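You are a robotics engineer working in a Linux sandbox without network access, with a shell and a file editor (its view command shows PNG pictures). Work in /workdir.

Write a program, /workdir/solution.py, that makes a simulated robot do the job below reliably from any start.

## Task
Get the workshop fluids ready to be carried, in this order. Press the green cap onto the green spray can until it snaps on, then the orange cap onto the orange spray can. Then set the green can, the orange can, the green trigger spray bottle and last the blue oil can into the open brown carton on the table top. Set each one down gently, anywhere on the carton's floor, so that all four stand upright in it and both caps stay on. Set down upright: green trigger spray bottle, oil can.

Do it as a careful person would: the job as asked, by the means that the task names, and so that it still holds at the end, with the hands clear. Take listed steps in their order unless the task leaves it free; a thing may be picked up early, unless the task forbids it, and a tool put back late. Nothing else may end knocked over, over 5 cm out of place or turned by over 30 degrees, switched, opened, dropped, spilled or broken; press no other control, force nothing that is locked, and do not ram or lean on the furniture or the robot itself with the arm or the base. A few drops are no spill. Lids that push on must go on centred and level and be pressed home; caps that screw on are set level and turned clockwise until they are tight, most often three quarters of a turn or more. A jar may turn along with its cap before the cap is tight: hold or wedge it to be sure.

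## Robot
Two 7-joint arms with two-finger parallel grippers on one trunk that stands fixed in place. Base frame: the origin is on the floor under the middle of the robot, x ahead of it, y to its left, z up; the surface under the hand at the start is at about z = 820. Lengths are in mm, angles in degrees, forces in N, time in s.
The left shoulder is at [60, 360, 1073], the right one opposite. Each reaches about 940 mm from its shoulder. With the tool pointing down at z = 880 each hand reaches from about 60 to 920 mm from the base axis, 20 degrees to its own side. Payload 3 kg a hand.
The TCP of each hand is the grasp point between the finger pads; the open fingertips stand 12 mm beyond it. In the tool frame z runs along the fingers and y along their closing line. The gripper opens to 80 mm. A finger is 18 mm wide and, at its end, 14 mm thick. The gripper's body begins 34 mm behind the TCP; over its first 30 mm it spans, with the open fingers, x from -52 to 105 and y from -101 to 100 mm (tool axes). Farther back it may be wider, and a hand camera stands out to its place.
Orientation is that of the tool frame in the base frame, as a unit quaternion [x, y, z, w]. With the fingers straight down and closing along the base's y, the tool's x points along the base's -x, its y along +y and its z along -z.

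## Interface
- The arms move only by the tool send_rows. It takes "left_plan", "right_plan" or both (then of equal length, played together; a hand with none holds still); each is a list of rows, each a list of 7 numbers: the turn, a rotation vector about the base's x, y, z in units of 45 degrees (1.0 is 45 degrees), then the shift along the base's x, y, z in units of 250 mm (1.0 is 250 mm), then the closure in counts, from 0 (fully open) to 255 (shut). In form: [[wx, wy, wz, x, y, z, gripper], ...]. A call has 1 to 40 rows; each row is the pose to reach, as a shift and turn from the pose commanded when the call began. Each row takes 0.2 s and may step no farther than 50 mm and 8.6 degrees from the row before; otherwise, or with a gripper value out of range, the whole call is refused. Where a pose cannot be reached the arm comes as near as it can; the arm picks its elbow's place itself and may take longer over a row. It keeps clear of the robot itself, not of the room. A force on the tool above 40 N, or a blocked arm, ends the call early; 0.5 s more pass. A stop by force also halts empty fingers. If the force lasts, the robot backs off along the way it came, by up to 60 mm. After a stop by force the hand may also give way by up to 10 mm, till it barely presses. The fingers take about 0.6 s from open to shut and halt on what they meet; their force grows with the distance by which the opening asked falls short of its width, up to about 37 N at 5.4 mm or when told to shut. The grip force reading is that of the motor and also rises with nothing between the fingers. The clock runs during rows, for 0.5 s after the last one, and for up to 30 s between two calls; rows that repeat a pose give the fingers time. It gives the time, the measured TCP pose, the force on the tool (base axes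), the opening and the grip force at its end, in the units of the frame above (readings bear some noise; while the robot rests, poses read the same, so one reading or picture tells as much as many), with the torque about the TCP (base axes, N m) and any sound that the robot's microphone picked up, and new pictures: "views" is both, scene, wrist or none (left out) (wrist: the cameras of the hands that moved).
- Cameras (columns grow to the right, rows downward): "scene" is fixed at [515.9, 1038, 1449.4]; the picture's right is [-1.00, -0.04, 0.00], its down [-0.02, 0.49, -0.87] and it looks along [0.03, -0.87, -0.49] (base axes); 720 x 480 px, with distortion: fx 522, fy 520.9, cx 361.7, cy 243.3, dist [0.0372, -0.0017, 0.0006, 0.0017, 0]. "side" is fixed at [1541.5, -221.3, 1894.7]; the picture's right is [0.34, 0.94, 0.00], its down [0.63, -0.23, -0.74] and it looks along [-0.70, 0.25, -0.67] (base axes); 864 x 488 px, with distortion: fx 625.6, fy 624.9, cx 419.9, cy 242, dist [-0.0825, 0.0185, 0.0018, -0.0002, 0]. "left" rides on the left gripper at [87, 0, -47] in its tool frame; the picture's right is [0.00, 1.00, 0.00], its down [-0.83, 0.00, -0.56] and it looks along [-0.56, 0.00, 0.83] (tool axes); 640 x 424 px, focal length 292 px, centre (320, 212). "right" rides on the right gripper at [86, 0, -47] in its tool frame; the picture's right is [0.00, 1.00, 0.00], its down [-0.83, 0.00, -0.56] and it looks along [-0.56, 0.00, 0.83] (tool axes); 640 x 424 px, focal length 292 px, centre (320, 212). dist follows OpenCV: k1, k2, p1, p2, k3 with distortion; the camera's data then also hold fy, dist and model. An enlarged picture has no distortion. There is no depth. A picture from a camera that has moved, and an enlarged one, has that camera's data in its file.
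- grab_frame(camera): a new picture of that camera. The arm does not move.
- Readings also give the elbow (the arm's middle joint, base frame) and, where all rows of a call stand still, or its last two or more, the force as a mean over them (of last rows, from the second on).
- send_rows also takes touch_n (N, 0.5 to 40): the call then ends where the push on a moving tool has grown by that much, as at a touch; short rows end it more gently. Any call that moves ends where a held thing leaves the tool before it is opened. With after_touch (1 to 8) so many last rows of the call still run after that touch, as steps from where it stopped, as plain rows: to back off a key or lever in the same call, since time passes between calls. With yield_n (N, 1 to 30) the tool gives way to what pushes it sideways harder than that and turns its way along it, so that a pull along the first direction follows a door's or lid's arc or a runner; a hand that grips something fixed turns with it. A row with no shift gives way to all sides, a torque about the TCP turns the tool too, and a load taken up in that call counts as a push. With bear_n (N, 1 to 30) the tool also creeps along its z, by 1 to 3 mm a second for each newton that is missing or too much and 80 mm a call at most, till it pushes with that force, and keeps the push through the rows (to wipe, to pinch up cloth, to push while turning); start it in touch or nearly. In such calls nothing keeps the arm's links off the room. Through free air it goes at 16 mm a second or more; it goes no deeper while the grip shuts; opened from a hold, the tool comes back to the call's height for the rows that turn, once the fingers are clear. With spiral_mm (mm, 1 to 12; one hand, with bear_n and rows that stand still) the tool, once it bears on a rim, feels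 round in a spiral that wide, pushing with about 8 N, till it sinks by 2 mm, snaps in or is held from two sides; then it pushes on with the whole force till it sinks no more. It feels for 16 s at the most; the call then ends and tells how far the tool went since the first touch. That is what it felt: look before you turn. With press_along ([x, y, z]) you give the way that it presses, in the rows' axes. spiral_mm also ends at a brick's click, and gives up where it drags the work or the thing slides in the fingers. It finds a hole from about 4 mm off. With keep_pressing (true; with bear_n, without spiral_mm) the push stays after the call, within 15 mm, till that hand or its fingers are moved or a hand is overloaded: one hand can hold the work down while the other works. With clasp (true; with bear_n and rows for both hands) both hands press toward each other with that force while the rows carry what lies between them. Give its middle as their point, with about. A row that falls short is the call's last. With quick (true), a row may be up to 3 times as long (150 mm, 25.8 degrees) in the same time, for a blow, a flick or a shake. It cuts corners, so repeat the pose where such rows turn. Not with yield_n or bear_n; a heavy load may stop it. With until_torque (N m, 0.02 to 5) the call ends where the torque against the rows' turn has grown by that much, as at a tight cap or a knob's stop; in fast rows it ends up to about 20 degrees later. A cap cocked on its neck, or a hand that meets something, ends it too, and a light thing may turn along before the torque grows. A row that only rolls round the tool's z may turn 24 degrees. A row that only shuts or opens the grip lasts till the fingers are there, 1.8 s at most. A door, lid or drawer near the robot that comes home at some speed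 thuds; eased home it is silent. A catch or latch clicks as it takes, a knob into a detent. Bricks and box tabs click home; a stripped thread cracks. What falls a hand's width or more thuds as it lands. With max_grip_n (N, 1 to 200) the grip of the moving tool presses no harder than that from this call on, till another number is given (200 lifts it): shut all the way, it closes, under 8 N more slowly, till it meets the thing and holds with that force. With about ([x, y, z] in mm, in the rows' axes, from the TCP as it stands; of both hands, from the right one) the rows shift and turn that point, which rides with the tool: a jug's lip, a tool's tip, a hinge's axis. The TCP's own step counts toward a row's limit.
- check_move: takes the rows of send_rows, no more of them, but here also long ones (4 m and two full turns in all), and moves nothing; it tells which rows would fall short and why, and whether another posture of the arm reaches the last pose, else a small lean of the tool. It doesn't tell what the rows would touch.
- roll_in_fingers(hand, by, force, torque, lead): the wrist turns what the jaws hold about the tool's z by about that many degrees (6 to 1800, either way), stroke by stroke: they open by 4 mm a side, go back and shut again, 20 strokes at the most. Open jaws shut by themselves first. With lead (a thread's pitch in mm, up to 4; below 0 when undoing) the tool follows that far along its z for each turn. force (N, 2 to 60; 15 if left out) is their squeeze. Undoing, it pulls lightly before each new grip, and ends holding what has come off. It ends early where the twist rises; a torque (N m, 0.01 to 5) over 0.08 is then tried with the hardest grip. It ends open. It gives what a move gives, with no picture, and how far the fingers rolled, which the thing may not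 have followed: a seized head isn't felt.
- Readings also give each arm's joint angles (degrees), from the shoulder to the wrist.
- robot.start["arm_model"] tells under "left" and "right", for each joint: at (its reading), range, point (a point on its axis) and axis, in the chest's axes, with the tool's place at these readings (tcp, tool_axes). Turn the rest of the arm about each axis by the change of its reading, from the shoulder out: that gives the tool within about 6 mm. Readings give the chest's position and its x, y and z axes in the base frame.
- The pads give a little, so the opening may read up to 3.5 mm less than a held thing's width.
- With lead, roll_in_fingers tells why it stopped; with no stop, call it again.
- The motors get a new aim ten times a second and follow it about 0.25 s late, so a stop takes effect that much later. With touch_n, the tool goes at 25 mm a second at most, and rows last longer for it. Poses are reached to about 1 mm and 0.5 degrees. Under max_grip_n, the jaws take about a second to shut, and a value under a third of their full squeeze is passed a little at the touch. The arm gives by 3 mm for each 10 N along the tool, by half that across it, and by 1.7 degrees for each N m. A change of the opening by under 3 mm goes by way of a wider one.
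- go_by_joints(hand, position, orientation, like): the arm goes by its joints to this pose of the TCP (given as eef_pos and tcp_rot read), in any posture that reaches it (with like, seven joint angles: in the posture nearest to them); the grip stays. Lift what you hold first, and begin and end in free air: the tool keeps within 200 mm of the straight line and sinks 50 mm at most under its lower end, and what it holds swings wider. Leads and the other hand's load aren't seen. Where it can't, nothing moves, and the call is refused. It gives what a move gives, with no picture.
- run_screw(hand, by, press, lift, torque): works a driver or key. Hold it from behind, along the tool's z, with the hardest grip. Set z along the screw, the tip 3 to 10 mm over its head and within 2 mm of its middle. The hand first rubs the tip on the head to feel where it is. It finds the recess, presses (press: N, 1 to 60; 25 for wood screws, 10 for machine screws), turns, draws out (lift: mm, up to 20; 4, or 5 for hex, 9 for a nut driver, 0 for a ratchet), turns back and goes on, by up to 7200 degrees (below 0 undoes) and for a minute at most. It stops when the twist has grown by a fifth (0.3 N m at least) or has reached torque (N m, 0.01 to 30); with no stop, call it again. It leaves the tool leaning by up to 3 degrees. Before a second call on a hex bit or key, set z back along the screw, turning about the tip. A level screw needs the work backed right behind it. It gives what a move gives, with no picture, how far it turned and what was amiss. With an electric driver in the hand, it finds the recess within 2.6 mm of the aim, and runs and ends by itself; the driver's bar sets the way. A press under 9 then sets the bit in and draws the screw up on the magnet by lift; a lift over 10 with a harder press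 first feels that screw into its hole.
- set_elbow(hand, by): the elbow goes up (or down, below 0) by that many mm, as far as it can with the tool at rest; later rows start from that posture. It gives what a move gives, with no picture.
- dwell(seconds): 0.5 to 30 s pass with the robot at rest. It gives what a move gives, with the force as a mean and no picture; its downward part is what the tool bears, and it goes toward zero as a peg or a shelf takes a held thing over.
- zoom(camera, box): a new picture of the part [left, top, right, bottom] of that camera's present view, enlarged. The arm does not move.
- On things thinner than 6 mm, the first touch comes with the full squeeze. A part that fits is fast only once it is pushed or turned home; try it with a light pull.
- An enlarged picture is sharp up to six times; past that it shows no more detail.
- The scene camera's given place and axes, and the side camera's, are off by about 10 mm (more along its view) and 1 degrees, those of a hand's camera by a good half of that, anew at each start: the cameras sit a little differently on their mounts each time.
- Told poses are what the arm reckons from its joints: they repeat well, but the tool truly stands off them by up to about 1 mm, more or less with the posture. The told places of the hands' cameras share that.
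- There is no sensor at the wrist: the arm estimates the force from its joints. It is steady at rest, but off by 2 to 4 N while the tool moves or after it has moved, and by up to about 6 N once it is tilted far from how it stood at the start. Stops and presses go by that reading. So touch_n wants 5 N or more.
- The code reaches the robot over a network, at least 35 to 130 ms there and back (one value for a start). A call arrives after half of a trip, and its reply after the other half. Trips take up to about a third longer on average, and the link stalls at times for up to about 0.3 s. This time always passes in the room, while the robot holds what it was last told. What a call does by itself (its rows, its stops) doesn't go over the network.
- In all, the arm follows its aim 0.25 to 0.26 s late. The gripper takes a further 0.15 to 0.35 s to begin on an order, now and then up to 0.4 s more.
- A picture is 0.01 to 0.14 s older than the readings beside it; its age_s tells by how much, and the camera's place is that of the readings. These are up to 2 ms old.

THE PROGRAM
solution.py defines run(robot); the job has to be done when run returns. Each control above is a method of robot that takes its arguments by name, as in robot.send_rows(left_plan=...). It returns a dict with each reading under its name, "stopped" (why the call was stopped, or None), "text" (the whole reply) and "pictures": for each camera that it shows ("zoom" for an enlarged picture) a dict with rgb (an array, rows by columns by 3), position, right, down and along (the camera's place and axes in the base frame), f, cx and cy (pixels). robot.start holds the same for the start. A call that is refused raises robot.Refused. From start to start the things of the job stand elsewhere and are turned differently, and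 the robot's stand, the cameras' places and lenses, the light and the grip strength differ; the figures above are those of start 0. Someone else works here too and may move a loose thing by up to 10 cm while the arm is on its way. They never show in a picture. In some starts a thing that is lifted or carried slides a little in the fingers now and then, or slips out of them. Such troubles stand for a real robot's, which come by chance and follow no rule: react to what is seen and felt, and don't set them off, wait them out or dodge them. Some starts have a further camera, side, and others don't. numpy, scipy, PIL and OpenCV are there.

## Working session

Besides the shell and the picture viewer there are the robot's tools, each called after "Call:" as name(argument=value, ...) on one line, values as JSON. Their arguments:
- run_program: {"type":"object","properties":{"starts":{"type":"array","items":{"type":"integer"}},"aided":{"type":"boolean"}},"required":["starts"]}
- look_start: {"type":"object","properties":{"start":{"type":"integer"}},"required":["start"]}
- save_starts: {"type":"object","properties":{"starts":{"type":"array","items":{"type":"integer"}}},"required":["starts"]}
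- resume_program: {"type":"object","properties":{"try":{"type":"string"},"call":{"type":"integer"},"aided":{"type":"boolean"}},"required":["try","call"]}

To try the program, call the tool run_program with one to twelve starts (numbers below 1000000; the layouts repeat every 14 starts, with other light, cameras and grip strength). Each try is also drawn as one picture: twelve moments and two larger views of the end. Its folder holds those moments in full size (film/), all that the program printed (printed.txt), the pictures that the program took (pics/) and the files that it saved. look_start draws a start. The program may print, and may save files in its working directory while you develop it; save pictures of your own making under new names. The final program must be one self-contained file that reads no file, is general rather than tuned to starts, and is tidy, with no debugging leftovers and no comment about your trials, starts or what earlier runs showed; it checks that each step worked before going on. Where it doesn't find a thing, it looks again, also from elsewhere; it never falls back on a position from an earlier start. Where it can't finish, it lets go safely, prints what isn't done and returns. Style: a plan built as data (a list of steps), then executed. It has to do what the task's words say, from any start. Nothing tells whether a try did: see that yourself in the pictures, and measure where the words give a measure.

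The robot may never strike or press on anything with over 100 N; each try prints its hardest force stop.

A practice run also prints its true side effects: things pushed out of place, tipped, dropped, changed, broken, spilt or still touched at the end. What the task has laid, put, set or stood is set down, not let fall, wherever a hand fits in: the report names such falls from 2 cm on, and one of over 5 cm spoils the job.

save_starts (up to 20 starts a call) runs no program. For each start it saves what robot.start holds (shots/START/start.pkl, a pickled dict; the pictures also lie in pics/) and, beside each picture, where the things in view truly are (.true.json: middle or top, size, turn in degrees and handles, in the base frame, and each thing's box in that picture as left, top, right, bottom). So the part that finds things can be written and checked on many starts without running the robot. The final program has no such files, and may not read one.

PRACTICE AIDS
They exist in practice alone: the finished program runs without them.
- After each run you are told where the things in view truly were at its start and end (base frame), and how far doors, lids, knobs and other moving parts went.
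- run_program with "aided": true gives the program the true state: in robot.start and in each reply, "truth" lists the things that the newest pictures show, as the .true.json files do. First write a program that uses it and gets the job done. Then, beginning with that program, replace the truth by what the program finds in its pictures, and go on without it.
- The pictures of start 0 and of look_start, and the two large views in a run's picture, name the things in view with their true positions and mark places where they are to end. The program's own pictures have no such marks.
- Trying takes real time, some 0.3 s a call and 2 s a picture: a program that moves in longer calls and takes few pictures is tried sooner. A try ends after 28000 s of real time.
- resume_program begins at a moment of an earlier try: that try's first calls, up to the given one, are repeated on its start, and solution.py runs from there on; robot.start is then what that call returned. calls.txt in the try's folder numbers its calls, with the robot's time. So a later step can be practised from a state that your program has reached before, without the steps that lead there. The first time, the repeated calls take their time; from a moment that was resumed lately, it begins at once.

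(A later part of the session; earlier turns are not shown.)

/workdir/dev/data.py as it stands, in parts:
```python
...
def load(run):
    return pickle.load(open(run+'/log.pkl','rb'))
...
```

Call:
run_program(starts=[1001,1002,1003,1004,1005,1010,1008], aided=true)

```text
start 1001: the program ran to its end; ended at 244 s after 139 calls; force stops 0; side effects: can tipped; picture: runs/026_start1001/film.png
truly, at the start (base frame, mm): chain lube can middle [782.0, -325.0, 901.0], turned -70.0 degrees; brake cleaner can middle [715.0, 305.0, 901.0], turned -95.0 degrees; empty brake carton middle [771.0, 48.0, 865.0], turned -96.0 degrees; spray bottle middle [600.0, 196.0, 932.0], turned 77.0 degrees; oil can middle [526.0, 24.0, 913.0], turned -48.0 degrees; spray bottle trigger middle [593.0, 166.0, 1000.0], turned to -0.0 degrees (shut 0.0, open 20.0); lid middle [600.0, 309.0, 843.0], turned -90.0 degrees; lid middle [610.0, -191.0, 843.0], turned -90.0 degrees
truly, at the end (base frame, mm): chain lube can middle [603.0, -331.0, 853.0], turned 90.0 degrees; brake cleaner can middle [715.0, 305.0, 901.0], turned -94.0 degrees; empty brake carton middle [771.0, 48.0, 865.0], turned -96.0 degrees; spray bottle middle [600.0, 196.0, 932.0], turned 77.0 degrees; oil can middle [526.0, 24.0, 913.0], turned -48.0 degrees; spray bottle trigger middle [593.0, 166.0, 1000.0], turned to -0.0 degrees (shut 0.0, open 20.0); lid middle [531.0, -331.0, 853.0], turned -88.0 degrees; lid middle [715.0, 305.0, 973.0], turned -149.0 degrees
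truly, parts that move: spray bottle trigger turns from 0 (shut) to 20 (open) degrees: -0 at the start, -0 to -0 on the way, -0 at the end; sliding jaw slides from 0 (shut) to 125 (open) mm: 0 at the start, 0 to 0 on the way, 0 at the end; red rebound knob turns from 0 (shut) to 180 (open) degrees: 0 at the start, 0 to 0 on the way, 0 at the end
144 exp: toppled green can 90 [ 750. -430.  820.]
144 trouble: exp
166 exp: clearing green can right (17, None, -119, 7)
208 trouble: the green can does not come to rest
209 trouble: the right hand has no free way
212 trouble: the right hand has no free way
215 trouble: the right hand has no free way
219 trouble: the right hand has no free way
222 trouble: the right hand has no free way
224 trouble: the right hand has no free way
244 not done: set the green can into the carton
244 not done: set the orange can into the carton
244 not done: set the spray bottle into the carton
244 not done: set the oil can into the carton

start 1002: the program ran to its end; ended at 437 s after 253 calls; force stops 0; side effects: none; picture: runs/026_start1002/film.png
truly, at the start (base frame, mm): chain lube can middle [628.0, -323.0, 901.0], turned -148.0 degrees; brake cleaner can middle [539.0, 222.0, 901.0], turned -178.0 degrees; empty brake carton middle [616.0, -1.0, 865.0], turned -101.0 degrees; spray bottle middle [393.0, 107.0, 932.0], turned 136.0 degrees; oil can middle [394.0, -61.0, 913.0], turned 96.0 degrees; spray bottle trigger middle [415.0, 86.0, 1000.0], turned to -0.0 degrees (shut 0.0, open 20.0); lid middle [460.0, -245.0, 843.0], turned -90.0 degrees; lid middle [450.0, 255.0, 843.0], turned -90.0 degrees; thru axle middle [760.0, 333.0, 864.0], turned -41.0 degrees; red rebound knob middle [737.0, 410.0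, 839.0], turned to 0.0 degrees (shut 0.0, open 180.0); slide gauge middle [811.0, -105.0, 826.0], turned -90.0 degrees; parts brush middle [860.0, -440.0, 837.0], turned -80.0 degrees
truly, at the end (base frame, mm): chain lube can middle [616.0, 0.0, 904.0], turned -118.0 degrees; brake cleaner can middle [590.0, 121.0, 904.0], turned -177.0 degrees; empty brake carton middle [616.0, -1.0, 865.0], turned -101.0 degrees; spray bottle middle [682.0, 60.0, 935.0], turned 95.0 degrees; oil can middle [595.0, -85.0, 916.0], turned -40.0 degrees
truly, parts that move: spray bottle trigger turns from 0 (shut) to 20 (open) degrees: -0 at the start, -0 to -0 on the way, -0 at the end; red rebound knob turns from 0 (shut) to 180 (open) degrees: 0 at the start, 0 to 0 on the way, 0 at the end; sliding jaw slides from 0 (shut) to 125 (open) mm: 0 at the start, 0 to 0 on the way, 0 at the end
182 exp: toppled orange can 90 [450. 370. 820.]
182 trouble: exp
205 exp: clearing orange can left (160, None, 58, 6)

start 1003: the program ran to its end; ended at 340 s after 206 calls; force stops 0; side effects: none; picture: runs/026_start1003/film.png
truly, at the start (base frame, mm): chain lube can middle [823.0, -388.0, 901.0], turned 94.0 degrees; brake cleaner can middle [698.0, 429.0, 901.0], turned -83.0 degrees; empty brake carton middle [792.0, 40.0, 865.0], turned -88.0 degrees; spray bottle middle [524.0, 166.0, 932.0], turned -18.0 degrees; oil can middle [578.0, -20.0, 913.0], turned 89.0 degrees; spray bottle trigger middle [495.0, 176.0, 1000.0], turned to -0.0 degrees (shut 0.0, open 20.0); lid middle [600.0, 335.0, 843.0], turned -90.0 degrees; lid middle [610.0, -165.0, 843.0], turned -90.0 degrees; thru axle middle [910.0, 383.0, 864.0], turned -41.0 degrees
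truly, at the end (base frame, mm): chain lube can middle [844.0, -65.0, 904.0], turned 152.0 degrees; brake cleaner can middle [744.0, -40.0, 904.0], turned -150.0 degrees; empty brake carton middle [792.0, 40.0, 865.0], turned -88.0 degrees; spray bottle middle [827.0, 43.0, 935.0], turned -178.0 degrees; oil can middle [792.0, 128.0, 916.0], turned 153.0 degrees
truly, parts that move: spray bottle trigger turns from 0 (shut) to 20 (open) degrees: -0 at the start, -0 to -0 on the way, -0 at the end; sliding jaw slides from 0 (shut) to 125 (open) mm: -0 at the start, -0 to -0 on the way, -0 at the end; red rebound knob turns from 0 (shut) to 180 (open) degrees: 0 at the start, 0 to 0 on the way, 0 at the end
193 exp: drop spray bottle [ 599.  137. 1140.  -58.  -30.]
195 trouble: the left hand has nothing in its fingers

start 1004: the program ran to its end; ended at 373 s after 207 calls; force stops 0; side effects: none; picture: runs/026_start1004/film.png
truly, at the start (base frame, mm): chain lube can middle [659.0, -475.0, 901.0], turned 149.0 degrees; brake cleaner can middle [543.0, 415.0, 901.0], turned 64.0 degrees; empty brake carton middle [639.0, 5.0, 865.0], turned 87.0 degrees; spray bottle middle [389.0, 122.0, 932.0], turned 179.0 degrees; oil can middle [363.0, -52.0, 913.0], turned -9.0 degrees; spray bottle trigger middle [419.0, 122.0, 1000.0], turned to -0.0 degrees (shut 0.0, open 20.0); thru axle middle [710.0, 383.0, 864.0], turned -41.0 degrees; lid middle [459.0, 250.0, 843.0], turned -90.0 degrees; lid middle [469.0, -250.0, 843.0], turned -90.0 degrees; red rebound knob middle [687.0, 460.0, 839.0], turned to 0.0 degrees (shut 0.0, open 180.0); suspension fork middle [894.0, 387.0, 855.0], turned -39.0 degrees
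truly, at the end (base frame, mm): chain lube can middle [588.0, -21.0, 904.0], turned -173.0 degrees; brake cleaner can middle [694.0, 112.0, 904.0], turned 43.0 degrees; empty brake carton middle [639.0, 5.0, 865.0], turned 87.0 degrees; spray bottle middle [600.0, 98.0, 935.0], turned -108.0 degrees; oil can middle [672.0, -45.0, 916.0], turned -78.0 degrees
truly, parts that move: spray bottle trigger turns from 0 (shut) to 20 (open) degrees: -0 at the start, -0 to -0 on the way, -0 at the end; red rebound knob turns from 0 (shut) to 180 (open) degrees: 0 at the start, 0 to 0 on the way, 0 at the end; sliding jaw slides from 0 (shut) to 125 (open) mm: 0 at the start, 0 to 0 on the way, 0 at the end
208 exp: drop spray bottle [ 423.  117. 1154.   11.   -0.]
212 trouble: the left hand has nothing in its fingers

start 1005: the program ran to its end; ended at 478 s after 276 calls; force stops 0; side effects: spray tipped; spray on the floor; spray was dropped, not set down; picture: runs/026_start1005/film.png
truly, at the start (base frame, mm): chain lube can middle [412.0, -426.0, 901.0], turned 161.0 degrees; brake cleaner can middle [798.0, 169.0, 901.0], turned -41.0 degrees; empty brake carton middle [614.0, -143.0, 865.0], turned 45.0 degrees; spray bottle middle [510.0, 142.0, 932.0], turned 0.0 degrees; oil can middle [399.0, -56.0, 913.0], turned -38.0 degrees; spray bottle trigger middle [479.0, 142.0, 1000.0], turned to -0.0 degrees (shut 0.0, open 20.0); slide gauge middle [697.0, -309.0, 826.0], turned -135.0 degrees; sliding jaw middle [752.0, -278.0, 828.0], slid to 0.0 (shut 0.0, open 125.0); parts brush middle [580.0, -495.0, 837.0], turned -125.0 degrees; sponge middle [743.0, -502.0, 836.0]; 4 mm hex key middle [823.0, -393.0, 822.0], turned -135.0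 degrees; 5 mm hex key middle [869.0, -439.0, 822.0], turned -135.0 degrees; lid middle [696.0, 201.0, 843.0], turned -135.0 degrees; lid middle [349.0, -160.0, 843.0], turned -135.0 degrees
truly, at the end (base frame, mm): chain lube can middle [723.0, -98.0, 904.0], turned -174.0 degrees; brake cleaner can middle [654.0, -28.0, 904.0], turned -57.0 degrees; empty brake carton middle [614.0, -143.0, 865.0], turned 45.0 degrees; spray bottle middle [328.0, 435.0, 22.0], turned 140.0 degrees; oil can middle [399.0, -56.0, 913.0], turned -38.0 degrees; parts brush middle [580.0, -495.0, 837.0], turned -125.0 degrees
truly, parts that move: spray bottle trigger turns from 0 (shut) to 20 (open) degrees: -0 at the start, -0 to -0 on the way, -0 at the end; sliding jaw slides from 0 (shut) to 125 (open) mm: 0 at the start, 0 to 0 on the way, 0 at the end; red rebound knob turns from 0 (shut) to 180 (open) degrees: 0 at the start, 0 to 0 on the way, 0 at the end
200 exp: drop spray bottle [ 525.   85. 1155.   -7.    0.]
203 trouble: the right hand has nothing in its fingers
244 trouble: cannot find the spray bottle
298 trouble: cannot find the spray bottle
351 trouble: cannot find the spray bottle
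406 trouble: cannot find the spray bottle
458 trouble: cannot find the spray bottle
478 not done: set the spray bottle into the carton
478 not done: set the oil can into the carton

start 1010: the program ran to its end; ended at 339 s after 205 calls; force stops 0; side effects: none; picture: runs/026_start1010/film.png
truly, at the start (base frame, mm): chain lube can middle [401.0, -332.0, 901.0], turned 118.0 degrees; brake cleaner can middle [742.0, 191.0, 901.0], turned -26.0 degrees; empty brake carton middle [655.0, -55.0, 865.0], turned -135.0 degrees; spray bottle middle [590.0, 230.0, 932.0], turned -52.0 degrees; oil can middle [453.0, 109.0, 913.0], turned 53.0 degrees; spray bottle trigger middle [571.0, 254.0, 1000.0], turned to -0.0 degrees (shut 0.0, open 20.0); lid middle [362.0, -79.0, 843.0], turned -135.0 degrees; lid middle [708.0, 282.0, 843.0], turned -135.0 degrees; parts brush middle [580.0, -495.0, 837.0], turned -125.0 degrees; slide gauge middle [709.0, -228.0, 826.0], turned -135.0 degrees; sliding jaw middle [764.0, -197.0, 828.0], slid to 0.0 (shut 0.0, open 125.0)
truly, at the end (base frame, mm): chain lube can middle [613.0, -168.0, 904.0], turned 127.0 degrees; brake cleaner can middle [545.0, -93.0, 904.0], turned -37.0 degrees; empty brake carton middle [655.0, -55.0, 865.0], turned -135.0 degrees; spray bottle middle [656.0, -56.0, 935.0], turned -165.0 degrees; oil can middle [722.0, 5.0, 916.0], turned 105.0 degrees; parts brush middle [580.0, -495.0, 837.0], turned -125.0 degrees
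truly, parts that move: spray bottle trigger turns from 0 (shut) to 20 (open) degrees: -0 at the start, -0 to -0 on the way, -0 at the end; sliding jaw slides from 0 (shut) to 125 (open) mm: 0 at the start, 0 to 0 on the way, 0 at the end; red rebound knob turns from 0 (shut) to 180 (open) degrees: 0 at the start, 0 to 0 on the way, 0 at the end
193 exp: drop spray bottle [ 596.  222. 1138.  -52.   12.]
195 trouble: the left hand has nothing in its fingers

start 1008: the program ran to its end; ended at 644 s after 370 calls; force stops 0; side effects: none; picture: runs/026_start1008/film.png
truly, at the start (base frame, mm): chain lube can middle [792.0, -263.0, 901.0], turned 49.0 degrees; brake cleaner can middle [670.0, 584.0, 901.0], turned -109.0 degrees; empty brake carton middle [790.0, 94.0, 865.0], turned -90.0 degrees; spray bottle middle [550.0, 215.0, 932.0], turned -99.0 degrees; oil can middle [516.0, 69.0, 913.0], turned -179.0 degrees; spray bottle trigger middle [555.0, 246.0, 1000.0], turned to -0.0 degrees (shut 0.0, open 20.0); lid middle [600.0, 344.0, 843.0], turned -90.0 degrees; lid middle [610.0, -156.0, 843.0], turned -90.0 degrees
truly, at the end (base frame, mm): chain lube can middle [840.0, -22.0, 904.0], turned 8.0 degrees; brake cleaner can middle [738.0, -12.0, 904.0], turned -159.0 degrees; empty brake carton middle [790.0, 94.0, 865.0], turned -90.0 degrees; spray bottle middle [819.0, 93.0, 935.0], turned 165.0 degrees; oil can middle [794.0, 187.0, 916.0], turned 149.0 degrees
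truly, parts that move: spray bottle trigger turns from 0 (shut) to 20 (open) degrees: -0 at the start, -0 to -0 on the way, -0 at the end; sliding jaw slides from 0 (shut) to 125 (open) mm: 0 at the start, 0 to 0 on the way, 0 at the end; red rebound knob turns from 0 (shut) to 180 (open) degrees: 0 at the start, 0 to 0 on the way, 0 at the end
63 exp: toppled green cap 90 [ 550. -280.  820.]
98 exp: toppled green cap 180 [ 550. -280.  820.]
98 trouble: exp
123 exp: clearing green cap right (14, None, -148, 0)
200 exp: clearing green cap right (30, None, -58, 6)
351 trouble: the left hand fell short of its way
354 trouble: the left hand fell short of its way
```

```bash
cd /workdir/runs; grep -A32 "exp: clearing" 026_start1001/trace.txt | cut -c1-130; echo; grep -B8 -A6 -m1 "fell short" 026_start1008/trace.txt | cut -c1-330; grep -A14 "exp: clearing" 026_start1002/trace.txt | cut -c1-130
```

```text
## exp: clearing green can right (17, None, -119, 7)
176.2 l [539.7, 384.6, 1234.3, -107.7, 6.3] F[2.3, -1.9, -0.2] w79.9  
178.7 l [399.9, 469.7, 1250.1, -50.0, 18.3] F[2.8, -3.6, -0.5] w79.9  
182.1 r [708.2, -364.2, 1091.6, 82.9, -16.6] F[-0.4, 1.2, -2.0] w79.9  
185.5 r [736.1, -430.2, 962.5, 0.2, -28.6] F[-3.1, 0.3, -1.0] w79.9  
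186.6 r [736.7, -429.0, 945.6, 0.3, -28.6] F[-2.5, 1.3, -0.5] w79.9  
look 37 right take
188.0 r [737.5, -430.0, 931.0, 0.3, -28.6] F[-1.2, 0.1, 1.4] w79.9  
192.0 r [737.3, -428.8, 859.9, 0.0, -28.4] F[-2.3, 1.4, 0.6] w79.9  
look 38 right take
194.1 r [737.2, -429.0, 860.0, 0.2, -28.4] F[-2.2, 1.1, 0.0] w65.0  
195.6 r [737.4, -429.6, 889.8, 0.1, -28.2] F[-1.3, 0.2, -1.5] w65.0  
197.3 r [737.5, -429.3, 978.4, 0.1, -28.2] F[-1.4, 1.0, -3.9] w65.0  
198.7 r [711.9, -379.9, 978.8, -0.1, -28.7] F[-1.7, 0.5, -3.6] w65.0  
200.0 r [687.8, -329.6, 978.2, 0.0, -29.0] F[-2.7, 0.0, -0.1] w65.0  
201.4 r [686.7, -330.3, 943.7, -0.0, -28.5] F[-1.2, 0.1, -2.1] w65.0  
look 39 right set_aside
203.3 r [691.0, -329.7, 943.9, 0.1, -44.7] F[0.0, 0.1, -2.7] w65.0  ['right hand out of reach, approached as far as the arm can: r
204.6 r [690.5, -330.4, 943.6, 0.1, -44.9] F[-1.8, -1.0, -1.4] w65.0  ['right hand out of reach, approached as far as the arm can:
206.1 r [686.6, -329.9, 926.1, 0.3, -46.5] F[-2.1, 0.8, 1.1] w65.0  ['right hand out of reach, approached as far as the arm can: r
207.6 r [685.1, -330.2, 913.7, 0.2, -47.2] F[-3.0, -1.5, -1.1] w65.0  ['right hand out of reach, approached as far as the arm can:
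look 40 right set_down
## trouble: the green can does not come to rest
209.2 r [684.6, -329.8, 937.9, 0.2, -46.8] F[-1.8, -0.6, -3.3] w65.0  ['right hand out of reach, approached as far as the arm can:
## trouble: the right hand has no free way
212.3 r [682.9, -330.3, 952.2, 0.1, -46.8] F[-2.3, -3.1, -3.6] w65.0  ['right hand out of reach, approached as far as the arm can:
## trouble: the right hand has no free way
215.2 r [681.3, -330.7, 967.1, 0.1, -46.8] F[-0.8, -0.6, -2.8] w65.0  ['right hand out of reach, approached as far as the arm can:
## trouble: the right hand has no free way
218.6 r [679.0, -330.2, 982.5, 0.2, -46.7] F[-4.3, 1.0, -2.8] w65.0  ['right hand out of reach, approached as far as the arm can: 
## trouble: the right hand has no free way
221.5 r [677.0, -330.9, 995.8, 0.3, -46.7] F[-3.5, 0.5, -2.9] w65.0  ['right hand out of reach, approached as far as the arm can: 
## trouble: the right hand has no free way

340.6 l [601.3, 345.0, 850.3, 105.1, -34.1] F[-1.8, 1.2, -0.9] w80.0  
look 68 left take
342.9 l [601.1, 344.7, 849.1, 104.9, -34.1] F[-1.2, 1.3, -0.8] w65.0  
344.7 l [600.9, 344.3, 879.6, 104.9, -34.1] F[-2.6, 0.4, -0.8] w65.0  
346.4 l [600.3, 344.9, 967.2, 104.9, -34.1] F[-1.6, 0.9, -0.3] w65.0  
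348.6 l [635.8, 491.0, 1036.4, 97.5, -34.2] F[-2.5, 0.9, -1.2] w65.0  
350.5 l [661.5, 601.0, 1057.1, 91.8, -34.3] F[-1.7, 2.2, 0.0] w65.0  ['left hand out of reach, approached as far as the arm can: row 5 (row 5: joint 1 at its end (1 is at the shoulder); short by 27.0 mm and 1.0 degrees)']
351.3 l [661.6, 600.9, 1057.4, 91.8, -34.2] F[-1.6, 1.8, -0.4] w65.0  ['left hand out of reach, approached as far as the arm can: row 1 (row 1: joint 1 at its end (1 is at the shoulder); short by 9.0 mm and 0.0 degrees)']
## trouble: the left hand fell short of its way
352.4 l [662.0, 599.1, 1065.9, 91.5, -33.8] F[-1.3, 2.1, -1.4] w65.0  ['left hand out of reach, approached as far as the arm can: row 2 (row 2: joint 1 at its end (1 is at the shoulder); short by 17.0 mm and 0.0 degrees)']
353.5 l [661.0, 594.6, 1066.3, 88.8, -33.8] F[-2.4, 1.7, -0.7] w65.0  ['left hand out of reach, approached as far as the arm can: row 2 (row 2: joint 1 at its end (1 is at the shoulder); short by 7.0 mm and 7.0 degrees)']
354.5 l [659.1, 590.9, 1065.1, 85.5, -33.2] F[-2.5, 0.8, -0.4] w65.0  ['left hand out of reach, approached as far as the arm can: row 2 (row 2: joint 1 at its end (1 is at the shoulder); short by 7.0 mm and 8.0 degrees)']
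## trouble: the left hand fell short of its way
355.6 l [659.5, 588.7, 1073.9, 85.5, -33.2] F[-1.3, 1.7, -0.8] w65.0  ['left hand out of reach, approached as far as the arm can: row 2 (row 2: joint 1 at its end (1 is at the shoulder); short by 17.0 mm and 0.0 degrees)']
357.5 l [604.1, 529.4, 1020.7, 102.7, -33.7] F[-1.1, 1.4, -0.1] w65.0  
## exp: clearing orange can left (160, None, 58, 6)
215.8 r [539.1, -385.0, 1235.4, 107.4, 6.3] F[0.3, 0.3, 1.4] w79.9  
218.3 r [400.1, -470.0, 1249.7, 50.4, 18.1] F[1.6, 0.9, 0.1] w79.9  
222.1 l [637.5, 373.8, 1091.9, -67.8, -18.6] F[-1.5, 0.0, 0.5] w79.9  
225.9 l [594.7, 447.6, 962.4, 29.5, -32.2] F[-1.2, 0.2, 0.5] w79.9  
227.1 l [594.5, 447.7, 943.2, 29.3, -32.2] F[-1.2, 1.3, -0.5] w79.9  
look 42 left take
228.5 l [594.4, 447.9, 928.4, 29.8, -32.1] F[-1.6, 0.6, 0.4] w79.9  
232.5 l [594.4, 446.8, 858.0, 29.9, -31.9] F[-2.6, -1.4, 1.9] w79.9  
look 43 left take
234.6 l [594.0, 447.0, 858.0, 29.6, -31.9] F[-1.8, -0.6, 0.5] w64.8  
236.2 l [594.1, 447.3, 887.6, 29.6, -31.8] F[-0.9, -0.3, -1.8] w64.8  
238.7 l [594.1, 448.2, 1100.8, 29.7, -32.3] F[-1.0, -0.4, -3.8] w64.8  
241.7 l [521.8, 410.2, 1100.3, -22.5, 13.4] F[-0.4, -0.1, -2.1] w64.8  
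244.8 l [448.8, 375.2, 1100.3, -74.9, 58.4] F[0.0, -1.8, -2.2] w64.8  
```

```bash
cd /workdir/dev; export OPENBLAS_NUM_THREADS=1; cat > t47.py <<'EOF'
import pickle,sys,numpy as np
for run in sys.argv[1:]:
    D=pickle.load(open(f'/workdir/runs/{run}/log.pkl','rb')); print(run,D['start']['arm_model']['left']['range'])
    for k,l in enumerate(D['log']):
        r=l['last']
        if l['cam']=='left' and (l['tag']!='survey' or abs(r['left_eef_pos'][0]-680)<5): print(k,l['tag'],np.int32(r['left_eef_pos']),np.int32(r['left_joint angles']),np.int32(r['left_elbow']))
EOF
python3 t47.py 026_start1008 024_start84 | cut -c1-140; grep -l "at its end" ../runs/0[12]*/trace.txt | xargs; grep -h "out of reach" ../runs/02[1-4]*/trace.txt | grep -o "(row [0-9]*: [^;]*" | sed 's/(row [0-9]*: //' | sort | uniq -c
```

```text
026_start1008 [[-164.0, 164.0], [-99.0, 99.0], [-164.0, 164.0], [6.0, 174.0], [-164.0, 164.0], [-33.0, 179.0], [-209.0, 119.0]]
10 survey [ 679  300 1219] [  11    8   -5   87    0   80 -159] [ 186  342 1373]
28 survey [ 680  299 1220] [   0    8    5   86   -2   80 -158] [ 188  349 1373]
44 survey [ 680  299 1220] [ -11    8   19   87   -5   79 -156] [ 187  358 1373]
60 survey [ 679  300 1220] [ -28   10   38   87   -8   80 -154] [ 189  372 1372]
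67 take [600 345 934] [-119  -28  108  127   71   66   51] [ 214  246 1338]
68 take [601 345 850] [-128  -39  119  126   83   66   42] [ 260  224 1293]
69 set_aside [550 469 933] [-120  -69   85  134   96  102   46] [ 281  150 1189]
70 let_go [550 470 934] [-120  -68   86  134   96  102   46] [ 280  151 1193]
81 survey [ 680  300 1219] [-115  -20  108   86   18   82 -170] [ 187  272 1360]
83 take [550 471 925] [-110  -49   93  131   59   61  -37] [ 221  160 1275]
84 take [550 471 839] [-118  -52  107  131   68   54  -42] [ 257  164 1245]
85 cap [ 690  591 1053] [-147  -51  102   86   49   83  -26] [ 320  288 1257]
86 cap [ 673  584 1008] [-143  -51  102   95   51   76  -29] [ 315  267 1254]
87 let_go [ 672  585 1054] [-143  -49  100   91   48   81  -27] [ 308  275 1268]
91 pack [ 399  470 1249] [ -76  -48   29  128   39   99 -101] [  54  167 1337]
93 take [ 672  585 1057] [-132  -44   96  106   54   60  -32] [ 273  246 1293]
94 take [673 585 972] [-136  -47  106  109   61   52  -36] [ 296  245 1268]
95 pack [ 741  -16 1095] [-113  -53  112   66   53   73  -22] [ 238  139 1235]
97 let_go [ 739  -12 1060] [-111  -54  112   71   55   69  -24] [ 230  130 1230]
98 take [ 549  205 1105] [-65 -36  80 118   6  70 -89] [  60  166 1336]
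99 take [ 549  205 1020] [-71 -37  90 124   8  60 -85] [  75  153 1325]
100 pack [ 810   96 1142] [-131  -34  141   77   25   46 -188] [ 252  222 1298]
102 let_go [ 810   95 1109] [-131  -35  141   80   27   41 -189] [ 254  217 1293]
103 take [ 487   67 1036] [-45 -49  78 136  51  47   3] [ -43  142 1292]
104 take [488  68 951] [-52 -46  92 139  59  35   0] [ -14  124 1287]
105 pack [ 769  199 1071] [-119  -38  117   91   50   56  -45] [ 236  201 1298]
107 let_go [ 768  201 1039] [-120  -40  118   93   54   54  -49] [ 239  193 1288]
118 survey [ 680  300 1219] [ -54   22   74   85  -24   84 -144] [ 207  429 1356]
024_start84 [[-164.0, 164.0], [-99.0, 99.0], [-164.0, 164.0], [6.0, 174.0], [-164.0, 164.0], [-33.0, 179.0], [-209.0, 119.0]]
10 survey [ 680  299 1220] [   7    8   -1   86   -2   80 -158] [ 187  345 1373]
17 take [600 343 934] [-26  10  21 130  46  43  64] [ 192  392 1369]
18 take [599 343 850] [-28  22  25 129  48  33  57] [ 241  420 1336]
19 cap [ 671  638 1066] [-41  36  13  68  21  93  57] [ 260  513 1280]
20 cap [ 671  583 1017] [-39  31  13  83  23  82  56] [ 253  493 1300]
21 let_go [ 670  583 1065] [-38  29  12  80  24  87  59] [ 246  487 1308]
25 pack [ 400  470 1249] [-22 -39  -3 130  15  83 -76] [ -67  311 1369]
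27 take [ 670  584 1057] [-23  12   2 108  10  46 -37] [ 196  415 1365]
28 take [672 583 972] [-23  18   2 112  11  36 -39] [ 225  428 1347]
29 pack [ 736  -14 1094] [ 14  34  20  71 -13  60   5] [ 288  269 1289]
31 let_go [ 736  -14 1060] [ 15  35  19  75 -13  56   5] [ 290  269 1285]
32 take [ 548  205 1105] [  3  -2  24 116 -28  77 -62] [ 121  323 1392]
33 take [ 549  203 1021] [  3   2  23 123 -32  67 -55] [ 149  322 1384]
34 pack [ 808   93 1141] [  -3   32   31   77  -25   45 -162] [ 289  331 1303]
36 let_go [ 810   94 1109] [  -5   34   33   80  -29   42 -160] [ 298  337 1296]
37 take [ 487   66 1035] [  7 -10  28 140 -14  32  48] [  68  319 1396]
38 take [488  67 951] [  4   0  30 142 -33  23  64] [ 133  312 1387]
39 pack [ 768  196 1072] [ -2  22  17  95   0  43 -18] [ 255  344 1334]
41 let_go [ 768  194 1039] [ -2  24  16  97   0  39 -18] [ 263  345 1327]
52 survey [ 679  299 1219] [  -8    8   16   87   -4   79 -156] [ 187  355 1373]
../runs/015_start1003/trace.txt ../runs/016_start1004/trace.txt ../runs/018_start1009/trace.txt ../runs/021_start72/trace.txt ../runs/023_start94/trace.txt ../runs/023_start98/trace.txt ../runs/026_start1008/trace.txt
     14 joint 1 at its end (1 is at the shoulder)
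     14 the arm is stretched
```

```bash
cd /workdir; ls; ls dev parts; wc -l parts/*; cat dev/build.sh; cat dev/exps.txt
```

```text
dev
parts
pics
runs
shots
solution.py
start0
dev:
aided_job.py
base.py
build.sh
cache
cal0.py
data.py
dry.py
dry4.py
e1.py
e2.py
e3.py
e4.py
e5.py
e6.py
e7.py
ed.py
exp.py
exps.txt
lib.py
lib4.py
m1.png
m2.png
meas.py
meas2.py
mont.py
o1.txt
o2.txt
o3.txt
parts_v1
parts_v2
parts_v3
parts_v4
rp.py
showlog.py
spy.py
sum.py
t1.py
t10.py
t11.py
t12.py
t13.py
t14.py
t15.py
t16.py
t17.py
t18.py
t19.py
t2.py
t20.py
t21.py
t22.py
t23.py
t24.py
t25.py
t26.py
t27.py
t28.py
t29.py
t3.py
t30.py
t31.py
t32.py
t33.py
t34.py
t35.py
t36.py
t37.py
t38.py
t39.py
t4.py
t40.py
t40_4.py
t41.py
t42.py
t43.py
t44.py
t45.py
t46.py
t47.py
t5.py
t6.py
t7.py
t8.py
t9.py
tk.py
tp.py
truth.py

parts:
p1_shapes.py
p2_things.py
p3_arm.py
p4_plan.py
p5_camera.py
p6_find.py
p7_motion.py
p8_scene.py
p9_job.py
  131 parts/p1_shapes.py
  239 parts/p2_things.py
   84 parts/p3_arm.py
  337 parts/p4_plan.py
  246 parts/p5_camera.py
  214 parts/p6_find.py
   97 parts/p7_motion.py
  128 parts/p8_scene.py
  297 parts/p9_job.py
 1773 total
#!/bin/bash
cd /workdir
python3 - "$@" <<'PY'
import glob,sys
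s='\n\n'.join(open(f).read().rstrip('\n')+'\n' for f in sorted(glob.glob('parts/p*.py')))
for f in sys.argv[1:]: s+=open(f).read()
open('solution.py','w').write(s); compile(s,'s','exec'); print(s.count('\n'),'lines')
PY
{1001:[('before','green can','lay',both_ways((110,90,7))),('prefer','green can',lambda o:abs(o.grasp.lean)==119)],
 1002:[('before','orange can','lay',both_ways((110,90,7))),('prefer','orange can',lambda o:abs(o.grasp.lean)==58)],
 1003:[('drop','spray bottle',0.3),('prefer','spray bottle',lambda o:o.grasp.lean==98)],
 1004:[('drop','spray bottle',0.33),('prefer','spray bottle',lambda o:o.grasp.lean==-100)],
 1005:[('drop','spray bottle',0.3),('prefer','spray bottle',lambda o:abs(o.grasp.lean)==75)],
 1010:[('drop','spray bottle',0.25),('prefer','spray bottle',lambda o:o.grasp.lean in(98,-100))],
 1008:[('before','green cap','flip')],
}
```

```bash
cd /workdir; cat parts/p7_motion.py parts/p8_scene.py
```

```text
# ---------------------------------------------------------------- moving

FAST, STEADY, SLOW = 44.0, 34.0, 5.0    # mm a row
SHUT = 255


class Arms:
    """Sends poses to the two arms and keeps their latest readings."""

    def __init__(self, robot, planner):
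        self.robot, self.planner = robot, planner
        self.reading = robot.start
        self.closure = dict.fromkeys(SIDES, 0)

    def width(self, hand):
        return self.reading[f"{hand}_grip_width"]

    def frame(self, hand):
        return (np.array(self.reading[f"{hand}_eef_pos"]),
                Rotation.from_quat(self.reading[f"{hand}_tcp_rot"]).as_matrix())

    def pose(self, hand):
        """The measured pose, its yaw wound as the last joint stands."""
        place, axes = self.frame(hand)
        yaw = np.degrees(np.arctan2(-axes[0, 1], axes[1, 1]))
        along = about_z(-yaw) @ axes[:, 2]
        wound = self.planner.arms[hand].heading(place) + SIDES[hand] * self.reading[f"{hand}_joint angles"][6]
        return np.r_[place, wound + wrap(yaw - wound), np.degrees(np.arctan2(along[0], -along[2]))]

    def rows(self, hand, poses):
        place, axes = self.frame(hand)
        turns = Rotation.from_matrix(tool_axes(poses) @ axes.T).as_rotvec(degrees=True) / 45
        return [[*turn.tolist(), *((pose[:3] - place) / 250).tolist(), self.closure[hand]]
                for turn, pose in zip(turns, np.asarray(poses))]

    def send(self, rows, **options):
        """Returns why the rows were stopped, if they were, and raises Trouble if shut fingers are empty."""
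        try:
            self.reading = self.robot.send_rows(**{f"{hand}_plan": plan for hand, plan in rows.items()}, **options)
        except self.robot.Refused as refusal:
            raise Trouble(f"a move was refused: {refusal}") from refusal
        stopped = self.reading["stopped"]
        if "left the tool" in (stopped or ""):
            self.reading = self.robot.dwell(seconds=0.5)
        for hand in SIDES:
            if self.closure[hand] and self.width(hand) < 3:
                self.closure[hand] = 0
                raise Trouble(f"the {hand} hand has nothing in its fingers")
        return stopped

    def glide(self, goals, speed=FAST, **options):
        """Moves hands along straight lines, easing in and out. Returns why it stopped early, if it did."""
        starts = {hand: self.pose(hand) for hand in goals}
        ways = np.array([goals[hand] - starts[hand] for hand in goals])
        steps = max(np.linalg.norm(ways[:, :3], axis=1).max() / speed, np.linalg.norm(ways[:, 3:], axis=1).max() / 7.6)
        if steps > 22:
            halfway = {hand: (starts[hand] + goals[hand]) / 2 for hand in goals}
            return self.glide(halfway, speed, **options) or self.glide(goals, speed, **options)
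        paces = np.r_[0.4, np.ones(max(int(np.ceil(steps - 0.8)), 0)), 0.4, 0]
        shares = np.cumsum(paces)[:, None] / paces.sum()
        return self.send({hand: self.rows(hand, starts[hand] + shares * way) for hand, way in zip(goals, ways)},
                         **options)

    def follow(self, hand, waypoints, speed=FAST):
        """Moves through free air, and raises Trouble if the hand is stopped or falls short."""
        for waypoint in waypoints:
            if np.abs(waypoint - self.pose(hand)).max() < 0.6:
                continue
            stopped = self.glide({hand: waypoint}, speed)
            if not stopped and np.abs(waypoint - self.pose(hand)).max() > 4:
                stopped = self.glide({hand: waypoint}, speed)
            if stopped:
                raise Trouble(f"the {hand} hand was stopped: {stopped}")
            if np.abs(waypoint - self.pose(hand)).max() > 12:
                raise Trouble(f"the {hand} hand fell short of its way")

    def settle(self, hand, pose):
        """Brings the hand to a nearby pose as exactly as it goes."""
        self.follow(hand, [pose], STEADY)
        if np.abs(pose - self.pose(hand)).max() > 0.7:
            self.follow(hand, [pose], STEADY)

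    def feel_down(self, hand, pose, force):
        """Goes slowly to a pose and tells whether a touch of this force ended the move."""
        return bool(self.glide({hand: pose}, SLOW, touch_n=force))

    def grip(self, hand, closure):
        self.closure[hand] = closure
        for _ in range(2):
            self.send({hand: [[0, 0, 0, 0, 0, 0, closure]] * 2})
            if closure or self.width(hand) > OPEN - 2:
                break
        return self.width(hand)

    def heard(self, sound):
        return any(line.startswith("heard") and sound in line for line in self.reading["text"].splitlines())

# ---------------------------------------------------------------- keeping track of the things

FOUND = 0.36       # the least merit of a thing in several views from afar
CONFIRMED = 0.42   # the same in a view from close by


def other_hand(hand):
    return "right" if hand == "left" else "left"


class Scene:
    """What is known of the things: those that rest somewhere, and the one in a hand."""

    def __init__(self, robot, arms):
        self.robot, self.arms = robot, arms
        self.cameras = {hand: Camera() for hand in SIDES}
        self.things = {}
        self.holder, self.load = None, None
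        self.snapped, self.packed = set(), []
        self.doubted = set()

    def others(self, *names):
        return [thing for name, thing in self.things.items() if name not in names]

    def held(self):
        place, axes = self.arms.frame(self.holder)
        return replace(self.load, place=place + axes @ self.load.place, axes=axes @ self.load.axes)

    def hold(self, hand, thing):
        """Notes that a hand has a thing. If it was packed, those packed after it are due again too."""
        self.holder, self.load = hand, thing.seen_from(*self.arms.frame(hand))
        self.things.pop(thing.name, None)
        self.packed = list(itertools.takewhile(lambda name: name != thing.name, self.packed))

    def release(self):
        self.holder, self.load = None, None

    def look(self, hand):
        arms, other = self.arms, other_hand(hand)
        blockers = [finger_model(arms.width(hand), arms.frame(hand)),
                    arm_model(arms.planner.arms[other], arms.pose(other), arms.reading[f"{other}_elbow"])]
        if self.load:
            blockers.append(self.held())
        return View(self.robot.grab_frame(camera=hand)["pictures"][hand], self.cameras[hand], blockers)

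    def find(self, name, kind, bench, found):
        """Seeks a thing where it was and at the likeliest places that the things found so far leave free."""
        views, others = bench.views, list({**self.things, **found}.values())

        def fits(guesses):
            results = (fit_resting(guess, views, others, 10) for guess in guesses)
            return [result for result in results
                    if result.merit > FOUND and result.size > 100 and overlap(result.thing, found.values()) < 12]

        def search(upright, count=4, apart=8):
            guesses = bench.guesses(postures(name, kind, upright), count, apart)
            results = fits(replace(guess, place=guess.place + CARTON_WALL * UP)
                           if "carton" in found and in_carton(guess.middle, found["carton"]) else guess for guess in guesses)
            return [result for result in results if kind is not BARE_CAN or label_of(result.thing, views, others) == name]

        unmoved = fits([replace(self.things[name], kind=kind)]) if name in self.things else []
        results = unmoved + search(True)
        if not (unmoved if self.things else results) and name != "carton":
            results += search(False)
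            if CANS.get(name) in set(self.things) - self.snapped:
                results += fits([Thing(name, kind, self.things[CANS[name]].place + CAP_SEAT * UP, np.eye(3))])
        results = results or search(True, 16, 2)
        if results:
            thing = max(results, key=lambda result: result.merit).thing
            found[name] = turned_right(thing, views, others) if name in CANS and thing.is_round else thing
        return bool(results)

    def locate(self, bench):
        """Finds all things anew, and returns the names of those that are not found."""
        found = {}
        missing = [name for name in ("carton", "spray bottle", "oil can") if not self.find(name, KINDS[name], bench, found)]
        for can, cap in CAPS.items():
            if can in self.snapped and self.find(can, CAPPED[can], bench, found):
                continue
            apart = dict(found)
            lost = [name for name in (cap, can) if not self.find(name, KINDS[name], bench, apart)]
            if not lost:
                self.snapped.discard(can)
            if can not in self.snapped:
                found = apart
            missing += lost
        self.things.update(found)
        return missing

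    def confirm(self, name, views, if_in_sight=False):
        """Corrects the place of a thing, and raises Trouble if it or one of its neighbours has been moved."""
        thing, others = self.things[name], self.others(name)
        if if_in_sight and len(Edges(thing, views, others, 1).pixel) < 45:
            return
        result = fit_resting(thing, views, others, 10)
        for guess in Bench(views).guesses(postures(name, thing.kind, thing.is_upright), 2, near=thing.middle):
            rival = fit_resting(replace(guess, place=guess.place + (thing.bottom - guess.bottom) * UP), views, others, 10)
            if (rival.merit > max(result.merit + 0.06, CONFIRMED) and rival.size > result.size / 2
                    and overlap(rival.thing, others) < 12 and np.linalg.norm(rival.thing.place - result.thing.place) > 8):
                self.things[name] = rival.thing
                raise Trouble(f"the {name} is not where it was")
        if result.merit < CONFIRMED:
            self.doubt(name)
        else:
            self.things[name] = result.thing
        for other in others:
            result = fit_resting(other, views, self.others(other.name), 6)
            if result.merit < 0.27 and result.size > 80:
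                self.doubt(other.name)

    def doubt(self, name):
        """Calls for a new survey, unless one has already settled the same doubt."""
        if name not in self.doubted:
            self.doubted.add(name)
            raise Trouble(f"the {name} does not seem to be where it was")

    def refit_load(self, view):
        """Corrects how the load sits in the fingers, and tells whether it was seen and has not swung."""
        before = self.held()
        result = fit_held(before, view, self.others(), self.arms.frame(self.holder))
        if result.merit < 0.35:
            return False
        self.hold(self.holder, result.thing)
        return dot(before.axes[:, 2], result.thing.axes[:, 2]) > np.cos(np.radians(6))

    def confirm_load(self, view):
        if not self.refit_load(view):
            raise Trouble(f"the {self.load.name} does not sit in the fingers as it did")
```

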